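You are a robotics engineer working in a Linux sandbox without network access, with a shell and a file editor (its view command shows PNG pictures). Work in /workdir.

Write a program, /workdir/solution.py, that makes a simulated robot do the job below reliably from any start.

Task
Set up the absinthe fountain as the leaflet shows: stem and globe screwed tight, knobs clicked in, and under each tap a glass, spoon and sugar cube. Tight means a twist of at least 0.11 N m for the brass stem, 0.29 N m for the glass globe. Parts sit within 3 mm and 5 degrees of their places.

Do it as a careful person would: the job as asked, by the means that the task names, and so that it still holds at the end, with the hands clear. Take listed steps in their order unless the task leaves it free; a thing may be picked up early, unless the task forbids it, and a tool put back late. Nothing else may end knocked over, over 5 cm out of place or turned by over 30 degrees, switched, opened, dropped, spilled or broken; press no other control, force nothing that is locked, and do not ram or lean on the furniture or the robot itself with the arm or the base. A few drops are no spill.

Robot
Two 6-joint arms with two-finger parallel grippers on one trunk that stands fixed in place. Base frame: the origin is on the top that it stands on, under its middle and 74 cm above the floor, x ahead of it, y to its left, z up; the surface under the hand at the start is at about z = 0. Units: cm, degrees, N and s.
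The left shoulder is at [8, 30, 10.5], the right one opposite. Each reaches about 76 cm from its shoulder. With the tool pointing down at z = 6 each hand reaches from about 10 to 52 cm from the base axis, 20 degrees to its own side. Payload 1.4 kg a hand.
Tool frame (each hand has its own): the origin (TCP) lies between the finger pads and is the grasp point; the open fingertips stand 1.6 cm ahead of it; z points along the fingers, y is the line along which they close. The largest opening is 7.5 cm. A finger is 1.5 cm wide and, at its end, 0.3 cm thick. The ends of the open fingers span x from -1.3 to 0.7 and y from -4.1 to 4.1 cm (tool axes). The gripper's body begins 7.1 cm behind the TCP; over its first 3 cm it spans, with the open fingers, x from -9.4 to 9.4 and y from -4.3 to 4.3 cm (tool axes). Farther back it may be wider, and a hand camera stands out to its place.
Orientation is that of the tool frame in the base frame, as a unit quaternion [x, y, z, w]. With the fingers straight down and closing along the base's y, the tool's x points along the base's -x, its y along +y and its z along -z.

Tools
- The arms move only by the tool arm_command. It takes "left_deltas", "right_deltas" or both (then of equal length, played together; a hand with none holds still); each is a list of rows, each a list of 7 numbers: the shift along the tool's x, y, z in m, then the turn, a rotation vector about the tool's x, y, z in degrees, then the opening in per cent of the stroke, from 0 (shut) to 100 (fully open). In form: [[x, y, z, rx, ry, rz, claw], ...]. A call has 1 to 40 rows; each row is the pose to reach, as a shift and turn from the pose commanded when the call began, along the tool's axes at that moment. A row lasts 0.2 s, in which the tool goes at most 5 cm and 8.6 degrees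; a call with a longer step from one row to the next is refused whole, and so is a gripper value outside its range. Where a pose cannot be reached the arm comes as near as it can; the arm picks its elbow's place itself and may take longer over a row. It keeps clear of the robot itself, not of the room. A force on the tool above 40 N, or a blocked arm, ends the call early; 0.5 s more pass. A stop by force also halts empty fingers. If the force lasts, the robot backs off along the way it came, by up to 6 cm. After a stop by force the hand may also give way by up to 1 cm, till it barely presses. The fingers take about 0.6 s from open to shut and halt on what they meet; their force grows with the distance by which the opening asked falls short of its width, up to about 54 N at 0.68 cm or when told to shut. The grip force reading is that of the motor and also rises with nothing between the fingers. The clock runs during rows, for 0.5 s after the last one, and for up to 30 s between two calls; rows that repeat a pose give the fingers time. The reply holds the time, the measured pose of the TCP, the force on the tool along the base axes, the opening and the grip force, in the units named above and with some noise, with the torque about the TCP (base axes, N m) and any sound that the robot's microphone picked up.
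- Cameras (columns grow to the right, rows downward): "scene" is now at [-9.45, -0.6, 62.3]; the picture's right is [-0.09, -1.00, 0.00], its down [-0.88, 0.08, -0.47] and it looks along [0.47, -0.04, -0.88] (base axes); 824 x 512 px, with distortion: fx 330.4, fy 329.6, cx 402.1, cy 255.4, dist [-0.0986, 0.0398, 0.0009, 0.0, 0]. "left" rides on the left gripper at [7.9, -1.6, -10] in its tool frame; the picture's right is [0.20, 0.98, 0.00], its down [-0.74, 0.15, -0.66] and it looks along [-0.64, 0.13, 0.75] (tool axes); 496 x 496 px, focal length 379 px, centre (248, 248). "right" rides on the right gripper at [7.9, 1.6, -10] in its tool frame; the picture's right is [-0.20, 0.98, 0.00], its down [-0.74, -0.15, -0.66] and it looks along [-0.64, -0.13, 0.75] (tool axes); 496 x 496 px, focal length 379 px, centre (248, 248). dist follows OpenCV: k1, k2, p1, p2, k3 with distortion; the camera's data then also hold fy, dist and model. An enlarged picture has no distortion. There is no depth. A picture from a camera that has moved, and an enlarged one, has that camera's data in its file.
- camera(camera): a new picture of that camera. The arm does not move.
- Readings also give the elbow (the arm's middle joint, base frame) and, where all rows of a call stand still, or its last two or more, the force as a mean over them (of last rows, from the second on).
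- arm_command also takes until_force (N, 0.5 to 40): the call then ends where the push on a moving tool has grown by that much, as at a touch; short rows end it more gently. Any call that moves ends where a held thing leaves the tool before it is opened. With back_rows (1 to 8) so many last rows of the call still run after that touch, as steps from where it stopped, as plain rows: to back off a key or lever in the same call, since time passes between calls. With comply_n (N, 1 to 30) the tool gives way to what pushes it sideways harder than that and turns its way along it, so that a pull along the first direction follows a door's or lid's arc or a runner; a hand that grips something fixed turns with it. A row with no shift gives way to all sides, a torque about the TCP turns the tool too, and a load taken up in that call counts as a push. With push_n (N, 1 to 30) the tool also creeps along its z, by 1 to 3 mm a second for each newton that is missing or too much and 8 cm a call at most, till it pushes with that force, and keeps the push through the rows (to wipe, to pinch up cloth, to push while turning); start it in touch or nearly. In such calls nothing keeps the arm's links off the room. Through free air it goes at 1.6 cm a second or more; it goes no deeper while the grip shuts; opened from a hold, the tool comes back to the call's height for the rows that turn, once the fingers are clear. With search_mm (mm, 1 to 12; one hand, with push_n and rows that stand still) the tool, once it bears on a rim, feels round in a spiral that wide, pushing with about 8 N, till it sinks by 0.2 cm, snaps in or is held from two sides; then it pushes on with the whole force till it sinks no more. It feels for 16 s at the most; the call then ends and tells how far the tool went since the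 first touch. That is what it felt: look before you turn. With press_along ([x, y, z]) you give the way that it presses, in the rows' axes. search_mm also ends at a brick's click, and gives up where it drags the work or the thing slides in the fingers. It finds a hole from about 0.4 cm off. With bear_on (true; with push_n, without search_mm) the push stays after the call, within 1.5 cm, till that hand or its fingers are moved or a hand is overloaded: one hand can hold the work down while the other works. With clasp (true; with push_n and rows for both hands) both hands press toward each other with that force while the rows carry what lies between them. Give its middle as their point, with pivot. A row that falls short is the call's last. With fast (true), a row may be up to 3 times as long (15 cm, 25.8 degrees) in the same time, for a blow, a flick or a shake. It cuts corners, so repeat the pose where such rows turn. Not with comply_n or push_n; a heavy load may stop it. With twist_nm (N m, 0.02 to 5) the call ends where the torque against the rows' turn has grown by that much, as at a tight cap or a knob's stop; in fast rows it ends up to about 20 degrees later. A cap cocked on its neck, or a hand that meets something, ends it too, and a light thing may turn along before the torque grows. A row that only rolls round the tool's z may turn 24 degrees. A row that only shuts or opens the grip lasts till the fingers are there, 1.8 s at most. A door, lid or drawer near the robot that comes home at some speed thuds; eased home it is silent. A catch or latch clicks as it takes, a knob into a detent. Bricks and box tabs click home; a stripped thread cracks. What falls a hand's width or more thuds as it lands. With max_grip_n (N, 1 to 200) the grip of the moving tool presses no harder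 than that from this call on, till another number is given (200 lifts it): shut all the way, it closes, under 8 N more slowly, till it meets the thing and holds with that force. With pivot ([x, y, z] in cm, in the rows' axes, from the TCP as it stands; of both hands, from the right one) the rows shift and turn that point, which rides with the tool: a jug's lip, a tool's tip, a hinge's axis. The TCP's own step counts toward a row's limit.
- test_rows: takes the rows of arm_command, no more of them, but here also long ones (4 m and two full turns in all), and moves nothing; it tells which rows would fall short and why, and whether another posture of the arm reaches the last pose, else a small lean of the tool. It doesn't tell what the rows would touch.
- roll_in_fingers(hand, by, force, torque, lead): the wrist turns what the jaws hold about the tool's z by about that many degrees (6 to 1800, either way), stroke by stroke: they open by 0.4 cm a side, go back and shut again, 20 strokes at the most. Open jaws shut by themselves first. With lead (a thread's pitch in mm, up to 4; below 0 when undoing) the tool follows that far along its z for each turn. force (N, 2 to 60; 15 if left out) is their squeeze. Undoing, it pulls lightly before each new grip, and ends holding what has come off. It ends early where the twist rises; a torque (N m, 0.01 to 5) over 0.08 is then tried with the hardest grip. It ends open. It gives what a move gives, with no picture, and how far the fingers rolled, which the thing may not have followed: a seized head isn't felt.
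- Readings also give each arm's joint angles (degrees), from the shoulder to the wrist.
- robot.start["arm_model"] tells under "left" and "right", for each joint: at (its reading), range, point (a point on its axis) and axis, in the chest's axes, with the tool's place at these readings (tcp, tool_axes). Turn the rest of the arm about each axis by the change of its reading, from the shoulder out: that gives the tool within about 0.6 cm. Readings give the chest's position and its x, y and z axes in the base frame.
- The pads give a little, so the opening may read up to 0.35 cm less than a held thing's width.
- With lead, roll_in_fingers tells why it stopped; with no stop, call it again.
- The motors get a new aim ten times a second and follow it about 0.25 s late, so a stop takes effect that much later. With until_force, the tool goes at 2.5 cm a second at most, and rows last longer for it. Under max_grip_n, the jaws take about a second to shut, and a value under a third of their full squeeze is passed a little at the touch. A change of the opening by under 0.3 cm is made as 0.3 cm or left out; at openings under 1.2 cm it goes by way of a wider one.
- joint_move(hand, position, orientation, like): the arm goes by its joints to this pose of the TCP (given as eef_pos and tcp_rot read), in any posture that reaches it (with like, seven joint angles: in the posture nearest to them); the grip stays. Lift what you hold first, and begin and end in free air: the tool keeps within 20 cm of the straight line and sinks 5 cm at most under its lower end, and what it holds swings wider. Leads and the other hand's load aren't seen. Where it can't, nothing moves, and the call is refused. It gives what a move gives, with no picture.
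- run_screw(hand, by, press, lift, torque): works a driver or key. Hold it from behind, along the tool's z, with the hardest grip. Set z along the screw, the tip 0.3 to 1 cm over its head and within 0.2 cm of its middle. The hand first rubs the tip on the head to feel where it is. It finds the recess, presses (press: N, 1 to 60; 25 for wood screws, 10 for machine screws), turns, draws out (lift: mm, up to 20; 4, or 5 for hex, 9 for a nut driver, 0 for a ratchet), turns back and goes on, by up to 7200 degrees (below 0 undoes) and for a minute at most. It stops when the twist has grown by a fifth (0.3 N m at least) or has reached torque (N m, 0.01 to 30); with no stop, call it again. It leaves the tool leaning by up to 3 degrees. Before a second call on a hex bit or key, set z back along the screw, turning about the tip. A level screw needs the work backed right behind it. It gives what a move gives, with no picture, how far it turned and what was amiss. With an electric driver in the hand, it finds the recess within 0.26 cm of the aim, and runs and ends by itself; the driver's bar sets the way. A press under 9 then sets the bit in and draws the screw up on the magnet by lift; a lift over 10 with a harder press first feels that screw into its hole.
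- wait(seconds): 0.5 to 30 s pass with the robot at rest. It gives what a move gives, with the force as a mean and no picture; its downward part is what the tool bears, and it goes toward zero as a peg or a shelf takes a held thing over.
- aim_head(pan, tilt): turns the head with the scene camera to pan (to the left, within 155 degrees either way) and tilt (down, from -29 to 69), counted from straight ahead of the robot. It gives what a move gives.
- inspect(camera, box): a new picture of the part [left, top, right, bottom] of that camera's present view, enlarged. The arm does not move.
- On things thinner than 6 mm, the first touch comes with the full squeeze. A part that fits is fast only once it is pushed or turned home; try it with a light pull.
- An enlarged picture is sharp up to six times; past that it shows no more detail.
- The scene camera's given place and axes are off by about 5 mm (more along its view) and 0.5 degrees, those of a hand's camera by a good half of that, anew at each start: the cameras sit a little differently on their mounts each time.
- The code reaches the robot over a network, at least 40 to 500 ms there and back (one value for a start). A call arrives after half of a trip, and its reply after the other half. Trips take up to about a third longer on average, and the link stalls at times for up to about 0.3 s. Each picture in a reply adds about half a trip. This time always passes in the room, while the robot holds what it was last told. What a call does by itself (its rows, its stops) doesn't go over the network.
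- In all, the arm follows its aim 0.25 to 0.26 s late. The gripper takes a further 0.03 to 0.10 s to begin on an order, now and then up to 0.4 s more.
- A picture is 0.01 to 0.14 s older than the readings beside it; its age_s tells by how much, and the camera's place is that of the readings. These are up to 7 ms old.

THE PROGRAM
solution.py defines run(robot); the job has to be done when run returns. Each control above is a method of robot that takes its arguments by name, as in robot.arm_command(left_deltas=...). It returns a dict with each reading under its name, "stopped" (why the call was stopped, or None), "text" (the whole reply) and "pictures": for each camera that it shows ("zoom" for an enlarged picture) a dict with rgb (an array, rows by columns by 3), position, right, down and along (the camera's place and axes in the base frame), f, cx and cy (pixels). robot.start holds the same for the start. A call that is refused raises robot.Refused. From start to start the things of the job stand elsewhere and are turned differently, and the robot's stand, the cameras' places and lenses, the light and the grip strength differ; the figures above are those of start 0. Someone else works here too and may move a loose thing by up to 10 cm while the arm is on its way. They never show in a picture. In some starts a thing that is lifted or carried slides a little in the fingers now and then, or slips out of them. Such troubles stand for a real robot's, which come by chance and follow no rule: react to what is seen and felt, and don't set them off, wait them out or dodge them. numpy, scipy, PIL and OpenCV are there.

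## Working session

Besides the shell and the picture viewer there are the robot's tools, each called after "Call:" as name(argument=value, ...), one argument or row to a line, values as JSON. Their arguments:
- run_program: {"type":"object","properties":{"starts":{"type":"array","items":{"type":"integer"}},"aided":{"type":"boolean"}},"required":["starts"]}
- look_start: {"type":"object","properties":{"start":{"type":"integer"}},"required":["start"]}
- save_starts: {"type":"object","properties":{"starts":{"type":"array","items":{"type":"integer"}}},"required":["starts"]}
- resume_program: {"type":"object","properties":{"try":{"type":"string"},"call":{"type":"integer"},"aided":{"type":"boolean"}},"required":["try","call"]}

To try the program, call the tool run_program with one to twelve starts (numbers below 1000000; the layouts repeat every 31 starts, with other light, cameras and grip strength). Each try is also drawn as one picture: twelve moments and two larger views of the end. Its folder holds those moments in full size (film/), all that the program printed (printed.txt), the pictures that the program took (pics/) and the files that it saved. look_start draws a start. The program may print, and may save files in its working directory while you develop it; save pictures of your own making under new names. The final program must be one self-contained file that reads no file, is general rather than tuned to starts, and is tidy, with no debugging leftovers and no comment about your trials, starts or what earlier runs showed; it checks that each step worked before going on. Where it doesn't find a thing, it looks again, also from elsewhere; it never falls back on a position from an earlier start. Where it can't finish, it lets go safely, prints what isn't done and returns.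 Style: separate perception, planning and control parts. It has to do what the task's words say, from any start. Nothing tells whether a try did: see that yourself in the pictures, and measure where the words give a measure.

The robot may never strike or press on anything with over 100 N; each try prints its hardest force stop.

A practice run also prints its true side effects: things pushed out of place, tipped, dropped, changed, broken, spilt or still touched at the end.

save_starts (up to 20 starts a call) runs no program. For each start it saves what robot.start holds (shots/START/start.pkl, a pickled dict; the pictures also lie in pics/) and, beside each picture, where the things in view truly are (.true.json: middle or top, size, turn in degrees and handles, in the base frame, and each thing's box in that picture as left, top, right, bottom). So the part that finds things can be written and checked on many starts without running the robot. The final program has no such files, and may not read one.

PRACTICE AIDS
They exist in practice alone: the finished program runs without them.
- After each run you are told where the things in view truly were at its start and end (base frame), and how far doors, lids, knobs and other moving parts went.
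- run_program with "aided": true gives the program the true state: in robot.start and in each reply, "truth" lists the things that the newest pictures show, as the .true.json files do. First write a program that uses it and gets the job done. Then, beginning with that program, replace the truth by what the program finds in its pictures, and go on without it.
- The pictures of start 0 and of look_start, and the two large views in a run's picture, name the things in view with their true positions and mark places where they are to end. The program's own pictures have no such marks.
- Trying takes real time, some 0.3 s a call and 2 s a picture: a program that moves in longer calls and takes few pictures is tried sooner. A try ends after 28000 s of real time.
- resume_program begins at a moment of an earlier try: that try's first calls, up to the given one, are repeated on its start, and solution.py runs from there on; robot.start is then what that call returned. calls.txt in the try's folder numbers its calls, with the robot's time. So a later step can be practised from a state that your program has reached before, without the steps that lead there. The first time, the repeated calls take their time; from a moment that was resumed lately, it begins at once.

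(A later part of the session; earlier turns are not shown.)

View /workdir/t.png

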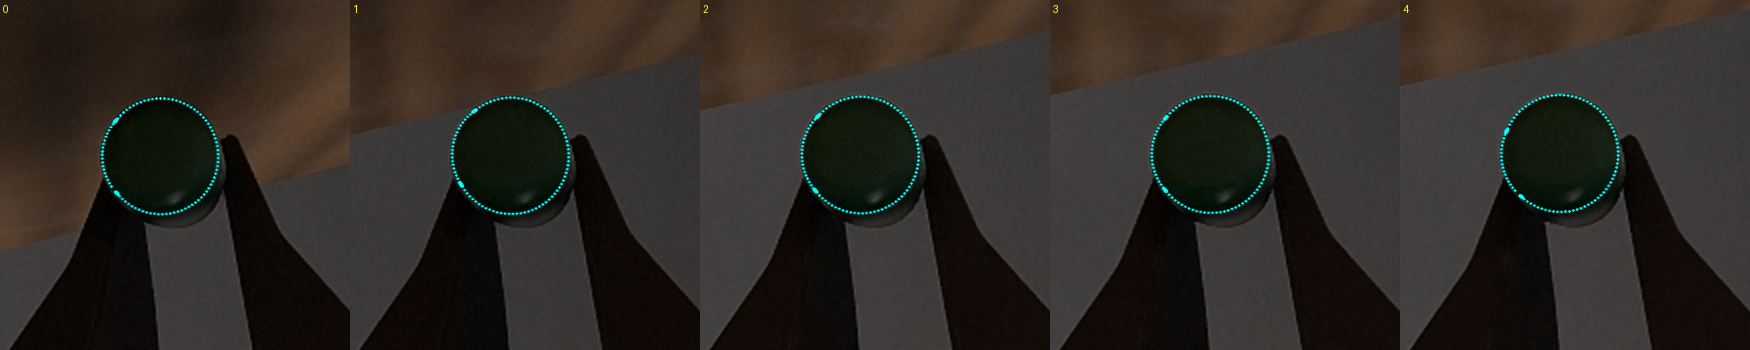

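```bash
cd /workdir && ls && wc -l src/* && cmp solution.py data/final_073.py && echo same && cat src/60_job.py
```

```text
__pycache__
build.py
chk.py
data
dev.py
exp
hist.sh
lg.sh
mont.py
pics
pn.py
py
resume.txt
resume_n.txt
runs
shots
show_truth.py
solution.py
src
start0
t.png
    18 src/00_head.py
    95 src/10_geometry.py
   410 src/20_shapes.py
   402 src/30_vision.py
   175 src/35_search.py
   170 src/40_arm.py
   160 src/45_room.py
   325 src/47_grasps.py
   177 src/48_places.py
   215 src/50_rig.py
   185 src/52_scout.py
   437 src/55_hands.py
   363 src/60_job.py
    87 src/kin0.py
  3219 total
same


# ------------------------------------------------------------------------------------------------
# The job
# ------------------------------------------------------------------------------------------------

PATIENCE = 16   # setbacks at one place before giving up; half as many once its part is in it
STAGINGS = 4    # rounds of moving parts to where they can be reached


class Job:
    """Follows the leaflet, checks each step, and goes back to whatever is not right."""

    def __init__(self, robot):
        self.rig = Rig(robot)
        self.scout = Scout(self.rig)
        self.base, self.things = self.scout.base, self.scout.things
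        self.planner = Planner(self.rig.arms, self.things, self.rig.head_pose[:3, 3])
        self.hands = Hands(self.rig, self.planner, self.scout)
        self.places, self.last_seen = leaflet_places(), {}
        self.stagings, self.snaps_before = STAGINGS, {}

    def run(self):
        """A part that is in its place but cannot be put quite right does not hold up the later steps."""
        setbacks, misfits = collections.Counter(), collections.Counter()
        while True:
            place = next((place for place in self.places
                          if not place.done and not (place.thing and misfits[place] >= PATIENCE / 2)), None)
            if setbacks[place] >= PATIENCE:
                break
            try:
                self.find_all(place)
                if place:
                    self.fill(place)
                elif self.finish():
                    break
            except TROUBLES as setback:
                print(f"Setback: {setback}")
                setbacks[place] += 1
                misfits[place] += bool(place and place.thing)
                self.recover(setback, setbacks[place] % 2 == 0)
        self.wind_up()

    # Finding

    def find_all(self, place):
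        """Makes sure that the parts are known, at least those for this place."""
        if self.base not in self.things:
            self.scout.find_base()
            for sight in self.scout.survey():
                self.scout.gather(sight, LEAST)
            self.last_seen = dict.fromkeys(self.scout.missing(), self.base.position)
            if not self.last_seen:
                self.planner.mark_out()
        self.follow_base()
        if any(arm.held for arm in self.rig.arms):
            return
        if self.last_seen or (place and place.kind in self.scout.missing()):
            self.look_again()
        if place and not place.thing and not self.loose(place.kind):
            raise Setback(f"no {place.kind} was found")

    def clear_view(self):
        for arm in self.rig.arms:
            self.hands.rise(arm, 8 * (norm(arm.q - PARKED) > 8))
            self.hands.park(arm)

    def follow_base(self):
        """Finds the base again if it is lost."""
        if "base" in self.last_seen:
            if not self.scout.follow_base(14):
                self.clear_view()
                if not self.scout.follow_base(30):
                    raise Setback("the base was not found")
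            del self.last_seen["base"]

    def look_again(self):
        """Looks for missing parts near where they were, and then farther afield.

        A tall one may stand close by a hand, so the hands are first taken away.
        """
        scout, places = self.scout, self.last_seen
        tall = any(kind in TALL for kind in scout.missing())
        if not tall:
            self.search_near(places)
        if scout.missing():
            self.clear_view()
            self.planner.fences += [STANDING] * tall
            self.search_near(places)
            self.search_afield(list(places.values()))
        self.planner.mark_out()
        self.last_seen = {}
        scout.fruitless = scout.fruitless + 1 if scout.missing() else 0
        if scout.fruitless:
            scout.phantoms.clear()
        self.hands.vouched = {thing for kind, spot in places.items() for thing in scout.all(kind)
                              if norm(thing.middle - spot) < 0.8}

    def search_near(self, places):
        for kind, spot in places.items():
            if kind in self.scout.missing():
                self.rig.face(spot)
                self.search(self.scout.head_sight(self.rig.pan), around(spot, 15))

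    def search_afield(self, spots):
        """Looks all round with the head, then from above with the hands, beginning at some spots."""
        scout, hands = self.scout, self.hands
        for sight in scout.survey() if scout.missing() else ():
            self.search(sight, REACH)
        spots = [spot * [1, 1, 0] for spot in spots]
        spots += list(scout.blind_spots(spots[0] if spots else self.base.position)[:14])
        for spot in itertools.takewhile(lambda _: scout.missing(), spots):
            arm, postures = self.planner.vantage(spot)
            for posture in far_apart(postures, scout.fruitless % 4 + 1)[-1:]:
                hands.bring_out(arm)
                hands.travel(arm, posture, opening=OPENING)
                self.search(scout.hand_sight(arm), around(spot, 22))

    def search(self, sight, area):
        """Takes in the missing parts that a sight shows, lying any way, if a close look bears them out."""
        scout, known = self.scout, list(self.things)
        scout.gather(sight, scout.missing(), area, True)
        for thing in [thing for thing in self.things if thing not in known and thing.kind in PARTS]:
            if self.hands.measure(thing) < 0.4 - 0.05 * scout.fruitless:
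                scout.strike_off(thing)

    def loose(self, kind):
        return [thing for thing in self.scout.all(kind) if all(place.thing is not thing for place in self.places)]

    def guides(self, place):
        """What the cameras go by near a place: the base, the stem and what the part rests on."""
        near = dict.fromkeys([self.places[0], place.under])
        return [self.base] + [other.thing for other in near if other and other is not place and other.thing]

    # The steps

    def fill(self, place):
        """Does what is still to do at a place, or at a like one that is better done first."""
        arm = None
        if place.thing is None:
            free = [other for other in self.places if other.kind == place.kind and other.thing is None]
            held = [arm.held for arm in self.rig.arms if arm.held]
            if held and held[0].kind != place.kind:
                return self.put_aside(held[0])
            if not held and self.move_base():
                return
            if self.stagings and not held:
                self.stage()
            _, thing, place, *_ = rehearse(self.planner, self.base, held or self.loose(place.kind), free)
            self.snaps_before[place] = self.rig.snaps
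            arm = self.insert(thing, place)
        elif place.kind not in (*SCREWED, "knob"):
            arm = self.adjust(place)
        if place.kind in SCREWED:
            arm = self.hands.screw(place.thing, SCREWED[place.kind], self.guides(place))
            place.seat(place.thing, self.base)
        elif place.kind == "knob":
            if self.rig.snaps == self.snaps_before[place]:
                arm = self.hands.click(place.thing, self.guides(place))
            if self.rig.snaps == self.snaps_before[place]:
                raise Setback("the knob has not clicked")
            place.seat(place.thing, self.base)
        place.done = True
        for each in self.rig.arms:
            each.snags, each.mishaps = [], []
        self.review(arm)
        if place.done and FREEDOM[place.kind] is ON_LEVEL:   # the head measures these best, with the arm away
            self.hands.park(arm)
            self.review()
        if not place.done:
            raise Setback(f"the {place.kind} is not quite in its place")

    def move_base(self):
        """Whether the base had been put where the arms cannot finish, and was dragged from there by the stem."""
        planner, stem = self.planner, self.places[0]
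        if not stem.done or workable(planner.imagine(caution=-0.5), self.base.pose, self.places):
            return False
        way = way_into_reach(planner, self.base, stem.thing, self.places)
        if way:
            stem.done = False
            self.hands.drag(stem.thing, *way)
            self.forget(self.base)
        return bool(way)

    def stage(self):
        """Moves the parts that would be out of reach when their turn comes."""
        while self.stagings:
            self.stagings -= 1
            free = [place for place in self.places if place.thing is None]
            things = [thing for kind in PARTS for thing in self.loose(kind)]
            moves = 0
            for thing, spots in hemmed_in(self.planner, self.base, things, free):
                if self.planner.route(thing, spots):
                    self.hands.set_down(*self.hands.bring(thing, spots))
                    moves += 1
            self.stagings *= moves > 0

    def insert(self, thing, place):
        """Brings a part to its place and leaves it there, not yet turned or pushed home."""
        hands, guides = self.hands, self.guides(place)
        arm, goal = hands.bring(thing, place.goal(self.base))
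        if place.kind in SCREWED:
            hands.line_up(arm, goal, 1.15, guides)
            hands.feel_in(arm, goal, 0.75, 0.22)
        elif place.kind == "crossarm":
            hands.line_up(arm, goal, 4.5, guides)
            hands.lower(arm, goal, 3.3)
            hands.feel_in(arm, goal, 3.0, 0.15)
        elif place.kind == "knob":
            hands.pin_in(arm, goal, guides)
        else:
            hands.line_up(arm, goal, 1.1 if place.kind == "lid" else 0.7, guides)
            hands.lower(arm, goal, 0.03 if place.kind == "glass" else 0.1)
        try:
            hands.let_go(arm)
        finally:
            if not arm.held:
                place.seat(thing, self.base, 0.15 * (place.kind in (*SCREWED, "knob")))
        return arm

    def adjust(self, place):
        """Puts right a part that is nearly in its place. Swinging the crossarm may loosen the globe."""
        hands, thing, guides = self.hands, place.thing, self.guides(place)
        knobs = [other.thing for other in self.places if other.kind == "knob" and other.done]
        if place.kind == "crossarm" and knobs:
            for other in self.places:
                other.done &= other.kind != "globe"
            return hands.swing(thing, knobs, guides + [thing])
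        hold, goal = hands.hold_on([thing])[1], place.goal(self.base)
        try:
            hands.take(thing, hold, 0.6, guides)
            goal = goal.only(np.argmin([gap(thing.pose, pose)[1] for pose in goal.poses]))
            hands.set_down(hold.arm, goal, guides, 0.1)
        finally:
            if hold.arm.held:
                place.thing = None
            elif thing.frame.parent is None:
                place.seat(thing, self.base)
        return hold.arm

    def put_aside(self, thing):
        stops = self.planner.stops(thing, Goal(thing.pose))[0][:100]
        self.hands.set_down(*self.hands.bring(thing, Goal(stops[:, None] @ TURNS[thing.kind])))

    # Checking

    def review(self, arm=None):
        """Measures the base and the parts on it anew, and notes which are not in their places."""
        rig, base = self.rig, self.base
        filled = [place for place in self.places if place.thing]
        parts = [place.thing for place in filled]
        rig.face(base.position)
        frame = rig.head_frame()
        views = [rig.head_view(frame, np.vstack([thing.corners() for thing in [base] + parts]))]
        views += [rig.hand_view(arm)] if arm else []
        if Trace(views[0], base, self.things).visible > 0.45:
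            stand(base, base.pose, 0.3, 2)
        for place in filled:
            place.thing.frame.reset(spread=scatter(FREEDOM[place.kind]) / 6)
        self.hands.look(arm or rig.arms[0], [base] + parts, views)
        self.scout.fix_base()
        self.hands.confirm(base, views)
        doubtful = []
        for place in filled:
            frame = place.thing.frame
            before = frame.pose, frame.covariance
            borne, seen = revise(views, place.thing, self.things, scatter(FREEDOM[place.kind]))
            if (borne < 0.35 and seen > 0.6) or not place.is_right(base, self.places):
                doubtful.append(place)
                frame.reset(*before)
        for place in doubtful:
            self.examine(place)

    def examine(self, place):
        """Settles by a close look whether a part is in its place."""
        thing, spread = place.thing, scatter(FREEDOM[place.kind])
        others = [self.base] + [other.thing for other in self.places if other.thing and other is not place]
        views = self.hands.close_views(thing, others)
        thing.frame.reset(spread=spread / 3)
        Fit([(view, part) for part in others + [thing] for view in views], self.things)
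        borne, seen = revise(views, thing, self.things, spread)
        if borne < 0.3 and seen > 0.6:
            self.forget(thing)
        place.done = place.done and place.is_right(self.base, self.places)

    def finish(self):
        """Whether a last look, with the hands out of the way, finds nothing new to put right."""
        done = [place for place in self.places if place.done]
        for arm in self.rig.arms:
            self.hands.park(arm)
        self.review()
        return all(place.done for place in done)

    # Setbacks

    def recover(self, setback, afresh):
        """Gets the hands clear after a setback, forgets what is not where it was, and looks for harm done.

        To begin afresh, what is held is put down.
        """
        hands, lost = self.hands, setback.thing if isinstance(setback, Lost) else None
        doubtful = [place for place in self.places if lost and place.thing is lost]
        jolted = self.scout.fruitless or any(arm.snags or arm.held for arm in self.rig.arms)
        try:
            for arm in self.rig.arms:
                arm.mishaps.append(arm.q)
                if arm.held and (arm.held is lost or arm.width < arm.grip.width / 2):
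                    lost, arm.held = arm.held, None
                    doubtful = [place for place in self.places if place.thing is None and place.kind == lost.kind
                                and norm(self.base.pose @ place.pose[:, 3] - lost.pose[:, 3]) < 1.5]
                    for place in doubtful:
                        place.seat(lost, self.base)
            if lost in self.things and not doubtful:
                self.forget(lost)
            for arm in self.rig.arms:
                self.rig.relax(arm)
                if arm.engaged and not arm.held:
                    hands.let_go(arm)
                elif arm.held or (arm.snags and norm(arm.q - PARKED) > 8):
                    hands.rise(arm, 3)
            self.follow_base()
            for arm in self.rig.arms:
                if arm.held:
                    hands.look_in_hand(arm)
                    if afresh or doubtful:
                        self.put_aside(arm.held)
            for place in doubtful:
                self.examine(place)
            if jolted and self.base in self.things and not any(arm.held for arm in self.rig.arms):
                self.review()
        except TROUBLES as further:
            print(f"Setback: {further}")

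    def forget(self, thing):
        self.stagings = STAGINGS
        self.last_seen[thing.kind] = thing.middle
        if thing is not self.base:
            self.scout.strike_off(thing)
        for place in self.places:
            if place.thing is thing:
                place.thing, place.done = None, False

    def wind_up(self):
        """Lets go safely, takes the hands away and says what is not done."""
        for arm in self.rig.arms:
            with contextlib.suppress(*TROUBLES):
                if arm.held:
                    self.put_aside(arm.held)
            with contextlib.suppress(*TROUBLES):
                if arm.held:
                    self.hands.abandon(arm)
                elif arm.engaged:
                    self.hands.let_go(arm)
            with contextlib.suppress(*TROUBLES):
                self.hands.park(arm)
        undone = [place.kind for place in self.places if not place.done]
        print("Not done: " + ", ".join(undone) if undone else "The fountain is set up.")


def run(robot):
    job = Job(robot)
    job.rig.park_both()
    job.run()
```

```bash
cd /workdir && cat src/55_hands.py
```

```text
# ------------------------------------------------------------------------------------------------
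# Control: looking, taking, carrying and letting go
# ------------------------------------------------------------------------------------------------

FINGER_PLAY = 0.09   # both fingers together may stand this far to one side


def slip(arm, down, across, turn):
    """Covariance of the held thing's pose if it may have slid between the pads, down and across, and turned."""
    up, skew = arm.present()[2, :3], turn * (0.04 if arm.grip.flat else 0.3)
    pads = inverse(arm.held.frame.pose) @ rot_y(math.degrees(math.atan2(up[0], up[2])))
    return scatter((across, FINGER_PLAY, down, skew, turn, skew), pads)


def far_apart(postures, count):
    """Some of the postures: a middling one, then each as far from those before as can be."""
    chosen = []
    for _ in range(min(count, len(postures))):
        apart = [norm(postures - q) for q in chosen] or [-norm(postures - postures.mean(0))]
        chosen.append(postures[np.min(apart, 0).argmax()])
    return chosen


class Hands:
    """Moves things about, steered by the cameras."""

    def __init__(self, rig, planner, scout):
        self.rig, self.planner, self.scout = rig, planner, scout
        self.things, self.base = scout.things, scout.base
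        self.calibrated, self.vouched = set(), set()   # arms; things that were found again in the same place

    # Looking

    def views(self, arm, points):
        """New views of some points: the head's, enlarged round them, and the hand's."""
        rig = self.rig
        rig.face(points.mean(0))
        views = [rig.head_view(rig.head_frame(), points), rig.hand_view(arm)]
        return [view for view in views if view]

    def look(self, arm, wanted, views):
        """Fits the wanted things, and with them the hand's true pose, to the views."""
        arm.loosen()
        arm.lens.reset(spread=(0.02, 0.05))
        fit = best_fit(views, wanted, self.things)
        arm.learn()
        arm.lens.reset(arm.lens.expected)
        for frame in fit.frames:
            if any(thing.frame.rides_on(frame) for thing in wanted) and frame is not arm.frame:
                frame.reset(spread=frame.posterior + 0.002 * frame.covariance)
        return fit

    def calibrate(self, arm):
        """Finds the hand camera's place from the fingers, and the arm's errors from views of a landmark."""
        landmark, q = self.planner.landmark(arm)
        if landmark.frame.parent is None and landmark is not self.base:
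            stand(landmark, landmark.pose, 0.3, 3)
        fingers, misses = [], 0
        for posture in far_apart(q, 5):
            self.travel(arm, posture, opening=OPENING)
            arm.lens.reset(arm.lens.pose, (0.3, 0.25))
            view = self.rig.hand_view(arm)
            view.blockers = [arm.palm]
            if Fit([(view, arm.fingers())]).traces:
                fingers.append(to_twist(inverse(arm.mount) @ arm.lens.pose))
            arm.lens.reset(arm.mount @ from_twist(np.median(fingers or [np.zeros(6)], 0)))
            view.blockers += [arm.fingers()] + self.rig.other(arm).body()
            fit = self.look(arm, [landmark], [view] if landmark is self.base else self.views(arm, landmark.corners()))
            misses += not fit.traces
            if misses == 2:
                raise Lost(landmark)
        self.calibrated.add(arm)

    def look_in_hand(self, arm, guides=(), points=None):
        """Finds how the held thing sits in the fingers, among the things that guide it.

        The hand's view alone first tells whether it has slid; for the clear globe one view is too little.
        """
        thing, frame = arm.held, arm.held.frame
        if arm.width < arm.grip.width / 2:
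            raise Lost(thing)
        views = self.views(arm, thing.corners() if points is None else points)
        settling, sliding = slip(arm, 0.08, 0.04, 1.2), slip(arm, 0.3, 0.15, 5)
        frame.reset(arm.seat[0], arm.seat[1] + settling)
        if thing.kind != "globe" and (Fit([(views[-1], thing)], self.things).support(thing) < 0.55
                                      or gap(frame.pose, arm.seat[0])[0] > 0.3):
            fitted = frame.pose
            revise(views[-1:], thing, self.things, sliding)
            if frame.pose is not fitted or gap(frame.pose, arm.seat[0])[0] > 0.3:
                arm.seat = frame.pose, sliding / 2
        frame.reset(arm.seat[0], arm.seat[1] + settling)
        self.look(arm, [*guides, thing], views)
        for guide in guides:
            self.confirm(guide, views, 0.4 if guide is self.base else 0.25)
        fitted = frame.pose
        borne, seen = revise(views, thing, self.things, sliding)
        if frame.pose is not fitted or not guides:
            arm.seat = frame.pose, frame.covariance
        if borne < 0.3 and seen > 1:
            raise Setback(f"the {thing.kind} is not seen in the hand")

    def measure(self, thing):
        """Measures a thing on the table from two sides. Returns how well the hand's views bear it out."""
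        arm, postures = self.planner.vantage(thing.middle, thing)
        self.bring_out(arm)
        stand(thing, thing.pose, 2, 8)
        by_head, by_hand = [], []
        for posture in far_apart(postures[:15], 2):
            self.travel(arm, posture, opening=OPENING)
            *by_head, view = self.views(arm, thing.corners())
            self.look(arm, [thing], by_head + [view])
            by_hand.append(view.detach())
        if thing.kind == "globe":
            turn_over(by_hand + by_head, thing, self.things)
        revise(by_hand + by_head, thing, self.things, askew(thing))
        borne, seen = agreement(by_hand, thing, self.things)
        return borne if seen > 0.3 else 1

    def close_views(self, thing, guides):
        """Enlarged views of a part on the fountain from two sides, by a hand's camera."""
        arm, postures = self.planner.vantage(thing.middle, thing)
        self.bring_out(arm)
        views = []
        for posture in far_apart(postures, 2):
            self.travel(arm, posture, opening=OPENING)
            self.look(arm, guides, [self.rig.hand_view(arm)])
            views += [view.detach() for view in [self.rig.hand_view(arm, thing.corners(), 4)] if view]
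        return views

    def footing(self, pose):
        """The base as a guide, for a pose over it."""
        return [self.base] if self.base.holds(pose[:3, 3] * [1, 1, 0] + UP) else []

    def confirm(self, thing, views, least=0.4):
        """Makes sure that views which take in a thing show it where it is thought to be."""
        borne, seen = agreement(views, thing, self.things)
        if seen > 0.25 and borne < least:
            raise Lost(thing)

    # Moving

    def travel(self, arm, goal, level=False, opening=None, pace=1.0):
        """Goes to a posture by a clear way; `level` keeps the held thing upright where it can."""
        load = upright = None
        widths = np.linspace(arm.width, arm.width if opening is None else opening, 3)
        if arm.held:
            load = apply(arm.held.frame.pose, arm.held.shape.skin)
            upright = arm.held.frame.pose[:3, 2] if level else None
        search = functools.partial(self.planner.space(arm, arm.held, False).path, arm.q, goal, widths, load)
        legs = search(upright) or (search() if level else None)
        if legs is None:
            arm.snags.append(goal)
            raise Setback(f"the {arm.name} arm has no clear way")
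        self.rig.follow(arm, legs, pace, 3, opening)

    def park(self, arm):
        if norm(arm.q - PARKED) > 8:
            self.travel(arm, PARKED)

    def bring_out(self, arm):
        """Makes an arm ready to work."""
        self.park(self.rig.other(arm))
        if arm not in self.calibrated:
            self.calibrate(arm)

    def rise(self, arm, height):
        """Lifts the hand straight up by this much, or as far as that leads into the clear."""
        q = arm.solve(shift(0, 0, np.arange(0, height + 0.1, 0.5)) @ arm.present())
        load = arm.held and apply(arm.held.frame.pose, arm.held.shape.skin)
        gaps = self.planner.space(arm, arm.held, False).clearance(q, arm.width, load)
        free = np.append(gaps >= min(gaps[0] - 0.3, 1), False).argmin()
        if free > 1 and arm.room(q[1]) > 0:
            self.rig.follow(arm, [q[:free]], 0.3)

    def reach(self, thing, hold, guides=()):
        """Brings the open fingers round a thing."""
        arm, grip, grasp = hold
        self.travel(arm, arm.solve(thing.pose @ grasp @ shift(0, 0, -grip.back)), opening=grip.opening)
        arm.grip = grip
        views = self.views(arm, thing.corners())
        if guides:
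            self.look(arm, [*guides, thing], views)
            self.confirm(self.base, views)
            self.confirm(thing, views, 0.3)
        else:
            stand(thing, thing.pose, 0.4, 5)
            if self.look(arm, [thing], views).support(thing) < 0.5 and thing not in self.vouched:
                raise Lost(thing)
            self.vouched.discard(thing)
        self.rig.glide(arm, thing.pose @ grasp @ shift(0, 0, -grip.back / 2))
        arm.engaged = True
        self.rig.glide(arm, thing.pose @ grasp, 0.25, 0.1)
        if grip.press:
            self.rig.glide(arm, thing.pose @ grasp @ shift(0, 0, grip.press), 0.15)

    def shut_on(self, thing, hold):
        arm, grip, _ = hold
        self.rig.grip(arm, 0, grip.force)
        if not -0.6 < arm.width - grip.width < 0.42:
            raise Lost(thing)

    def take(self, thing, hold, lift=LIFT + 0.4, guides=()):
        """Takes a thing and lifts it."""
        arm = hold.arm
        self.reach(thing, hold, guides)
        self.shut_on(thing, hold)
        arm.held, arm.source = thing, thing.pose
        skew = 0 if hold.grip.flat else 1
        miss = to_twist(inverse(arm.present()) @ thing.pose @ hold.grasp) * [1, 0, 1, skew, 1, skew]
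        thing.frame.parent = arm.frame
        thing.frame.reset(from_twist(miss) @ inverse(hold.grip.unturned(hold.grasp)))
        arm.seat = thing.frame.pose, slip(arm, 0.13, 0.13, 1.5 if thing.kind == "globe" else 3)
        self.rig.glide(arm, shift(0, 0, lift) @ arm.present(), within=0.4)
        self.look_in_hand(arm)

    def carry(self, arm, goal):
        """Carries the held thing to above the handiest of a goal's poses, and returns that one."""
        thing = arm.held
        grasp = inverse(thing.frame.pose)
        costs = self.planner.goal_costs(self.planner.space(arm, thing), arm.grip, goal, grasp[None], True)[0]
        if np.isinf(costs).all():
            raise Setback(f"the {thing.kind} cannot be put in place as it is held")
        goal = goal.only(costs.argmin())
        level = thing.kind in ("glass", "globe") and lean(thing.pose) < 20
        self.travel(arm, arm.solve(shift(0, 0, goal.lift) @ goal.pose @ grasp), level, pace=0.7)
        return goal

    def line_up(self, arm, goal, height, guides, within=0.08):
        """Brings the held thing to this height straight above its goal, as the cameras show it."""
        thing = arm.held
        for attempt in range(8):
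            points = np.vstack([thing.corners(), apply(goal.pose, thing.shape.corners)])
            self.look_in_hand(arm, guides, points)
            aim = shift(0, 0, height) @ goal.pose
            miss = norm((thing.position - aim[:3, 3]) * [1, 1, 0.3])
            if miss < within * (1 + attempt / 5) and gap(thing.pose, aim)[1] < 1.2 + attempt / 8:
                return
            self.rig.glide(arm, aim @ inverse(thing.frame.pose), 0.25, 0.06)
        raise Setback(f"the {thing.kind} could not be lined up")

    def lower(self, arm, goal, height):
        self.rig.glide(arm, shift(0, 0, height) @ goal.pose @ inverse(arm.held.frame.pose), 0.15, 0.08)

    def height_over(self, arm, goal):
        return arm.held.position[2] - goal.pose[2, 3]

    def feel_in(self, arm, goal, rim, enough):
        """Lowers the held thing into a close fit, circling under a light push wherever it catches.

        Its height is known to a millimetre or two, so less depth will do once it sinks no more.
        """
        seat = goal.pose @ inverse(arm.held.frame.pose)
        self.rig.glide(arm, shift(0, 0, rim - 0.15) @ seat, 0.15)
        angles, radius, lead = np.linspace(0, 4 * np.pi, 17)[1:], 0.1, 0
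        while radius < 0.6:
            before = self.height_over(arm, goal)
            if before < enough + radius / 3:
                return self.rig.relax(arm)
            radii = radius * np.minimum(np.minimum(angles, angles[-1] - angles) / 2, 1)
            heights = np.maximum(before - lead * angles / angles[-1], 0)
            postures = arm.solve(shift(radii * np.cos(angles), radii * np.sin(angles), heights) @ seat)
            self.rig.rows(arm, arm.pressing(postures, arm.held.position, 2), touching=True)
            sunk = before - self.height_over(arm, goal)
            radius, lead = (0.06, min(2 * sunk, 0.6)) if sunk > 0.07 else (radius + 0.12, 0)
            if sunk > 0.07 and before - sunk < rim - 0.25:
                seat = shift(0, 0, sunk - before) @ arm.present()
        raise Setback(f"the {arm.held.kind} did not go in")

    def pin_in(self, arm, goal, guides):
        """Lowers a knob's pin into its socket.

        A camera judges depth least well, so where the pin lands on the rim it is tried nearer and farther.
        """
        for offset in (0, -0.22, 0.22, -0.4, 0.4):
            goal.base.frame.reset(spread=FREEDOM["crossarm"])
            self.line_up(arm, goal, 1.7, guides, 0.05)
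            sight = unit((arm.held.position - arm.lens.world[:3, 3]) * [1, 1, 0])
            aim = Goal(shift(*offset * sight) @ goal.pose)
            for height in (1.7, 1.2, 0.7, 0.2)[offset == 0:]:
                self.lower(arm, aim, height)
            if self.height_over(arm, goal) < 0.45:
                return
            self.rig.glide(arm, shift(0, 0, 1.3) @ arm.present(), 0.25, 0.15)
        raise Setback("the knob did not go in")

    def let_go(self, arm, pose=None):
        """Opens the fingers and draws the hand back. What it held is taken to rest at `pose`."""
        if arm.held:
            stand(arm.held, arm.held.pose if pose is None else pose, 0.25, 4)
        opening = min(OPENING, max(arm.grip.opening, arm.width + 0.8 * (arm.opening == 0)))
        self.rig.rows(arm, [self.rig.aim(arm)] * 3, np.linspace(arm.width, opening, 4)[1:])
        arm.held = None
        q = arm.solve(arm.present() @ shift(0, 0, -np.linspace(0, arm.grip.back + 0.3, 10)))
        self.rig.follow(arm, [q[:max(2, np.append(arm.room(q) > -1, False).argmin())]], 0.3)
        arm.engaged = False

    def abandon(self, arm):
        """Lowers the held thing onto whatever is under it, and lets go."""
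        q = arm.solve(shift(0, 0, -np.arange(0, 40, 0.3)) @ arm.present())
        load = apply(arm.held.frame.pose, arm.held.shape.skin)
        free = np.append(self.planner.space(arm, arm.held, False).clearance(q, arm.width, load) > 0.1, False).argmin()
        if free > 1:
            self.rig.follow(arm, [q[:free]], 0.3)
        self.let_go(arm)

    def set_down(self, arm, goal, guides=(), height=0.03):
        """Lowers the held thing onto its goal and lets go."""
        self.line_up(arm, goal, 0.7, guides, 0.08 if guides else 0.4)
        self.lower(arm, goal, height)
        self.let_go(arm, goal.pose)

    def bring(self, thing, goal):
        """Carries a thing to above its goal, setting it down and taking it anew where that is needed."""
        for _ in range(12):
            arm = next((arm for arm in self.rig.arms if arm.held is thing), None)
            if arm is None:
                self.scout.keep_watch()
            route = self.planner.route(thing, goal) or self.planner.imagine(caution=-1).route(thing, goal)
            if route is None:
                break
            if arm:
                where = self.carry(arm, route.first_stop)
                if route.first_stop is goal:
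                    return arm, where
                self.set_down(arm, where, self.footing(where.pose))
                arm.mishaps.append(arm.q)
            else:
                ready = route.hold.arm in self.calibrated
                self.bring_out(route.hold.arm)
                if ready:
                    self.take(thing, route.hold, guides=self.footing(thing.pose))
        raise Setback(f"no way was found to bring the {thing.kind} to its place")

    def hold_on(self, things):
        """The handiest hold on one of some things that stay about where they are, its arm made ready."""
        options = [(*self.planner.hold(thing, GRIPS[thing.kind][0]), thing) for thing in things]
        _, hold, thing = min(options, key=lambda option: option[0])
        if hold is None:
            raise Setback(f"the {thing.kind} cannot be reached")
        self.bring_out(hold.arm)
        return thing, hold

    def swing(self, crossarm, knobs, guides):
        """Takes the crossarm by a knob and swings it in line with the base."""
        knob, hold = self.hold_on(knobs)
        arm, base = hold.arm, self.base
        crossarm.frame.reset(spread=FREEDOM["crossarm"])
        self.reach(knob, hold, guides)
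        self.rig.grip(arm, 0, 15)
        for _ in range(5):
            crossarm.frame.reset(spread=scatter((0.02, 0.02, 0.02, 0.1, 0.1, 1)))
            self.look(arm, guides, self.views(arm, crossarm.corners()))
            back = rot_z(-heading(crossarm.frame.pose[:3, 0]))
            if gap(back, np.eye(4))[1] < 0.4:
                break
            self.rig.glide(arm, base.pose @ back @ inverse(base.pose) @ arm.present(), 0.15, 0.05)
            crossarm.frame.reset(back @ crossarm.frame.pose, FREEDOM["crossarm"])
        self.let_go(arm)
        return arm

    def drag(self, stem, hold, move):
        """Drags the base over the table by its stem, held low so that it does not tip."""
        rig, arm = self.rig, hold.arm
        self.bring_out(arm)
        self.reach(stem, hold, [self.base])
        self.shut_on(stem, hold)
        start = arm.present()
        target = move @ start
        for _ in range(12):
            if norm((target - arm.present())[:2, 3]) > 0.4:
                lag = arm.solve(target) - arm.q
                rig.ease(arm, rig.aim(arm) + lag * min(0.7, 2 / gap(arm.present(), target)[0]), 0.5)
        rig.relax(arm)
        stand(self.base, shift(*(arm.present() - start)[:2, 3], 0) @ self.base.pose, 0.01, 0.03)
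        self.let_go(arm)

    def click(self, knob, guides):
        """Pushes a knob home, harder and harder till it snaps."""
        hold = self.planner.push(knob)
        if hold is None:
            raise Setback("the knob cannot be pushed")
        rig, arm, hover = self.rig, hold.arm, HOVER * (hold.grip is PUSH)
        self.bring_out(arm)
        self.reach(knob, hold, guides)
        touch = shift(0, 0, -hover) @ knob.pose @ hold.grasp
        if hover:
            rig.glide(arm, touch, 0.15)
        else:
            self.shut_on(knob, hold)
        q, snaps = arm.solve(touch), rig.snaps
        for force in range(8, 37, 4):
            if rig.snaps == snaps:
                rig.ease(arm, arm.pressing(q, knob.position, force))
        rig.ease(arm, q)
        if hover:
            rig.glide(arm, shift(0, 0, 2 * hover) @ touch, 0.15)
        self.let_go(arm)
        return arm

    def screw(self, thing, torque, guides):
        """Turns a part down its thread stroke by stroke, till it holds against this torque."""
        hold, span = self.planner.stroke(thing)
        if hold is None:
            raise Setback(f"the {thing.kind} cannot be turned")
        rig, arm = self.rig, hold.arm
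        self.bring_out(arm)
        self.reach(thing, hold, guides)
        stroke = arm.solve(thing.pose @ rot_z(-np.linspace(0, span, span // 5 + 1)) @ hold.grasp)
        seated = False
        for _ in range(5 * 360 // span):
            self.shut_on(thing, hold)
            if not seated:
                seated = rig.rows(arm, list(stroke[1:]), touching=True, twist_nm=0.08)["stopped"]
            elif self.tighten(thing, hold, span, torque):
                self.let_go(arm)
                return arm
            else:
                seated = False
            back = stroke[norm(stroke - arm.q).argmin()::-1]
            rig.grip(arm, hold.grip.opening)
            rig.rows(arm, [*back, back[-1], back[-1]], touching=True)
        raise Setback(f"the {thing.kind} did not come tight")

    def tighten(self, thing, hold, span, torque):
        """Twists a gripped part harder and harder, without pushing it aside, till the wrist reads this torque."""
        arm, _, grasp = hold
        axis, readings = apply(thing.pose, grasp[2, 3] * UP), [0]
        for twist in np.arange(0.3, 3.5, 0.1):
            angle = -heading((inverse(thing.pose) @ arm.present() @ inverse(grasp))[:3, 0])
            q = arm.solve(thing.pose @ rot_z(-angle) @ grasp)
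            if angle > span or min(readings[-2:]) >= torque:
                break
            readings.append(self.rig.ease(arm, arm.pressing(q, axis, 5, twist))[arm.name + "_torque"][2])
        self.rig.ease(arm, arm.pressing(q, axis, 0, 0.2))
        return min(readings[-2:]) >= torque
```

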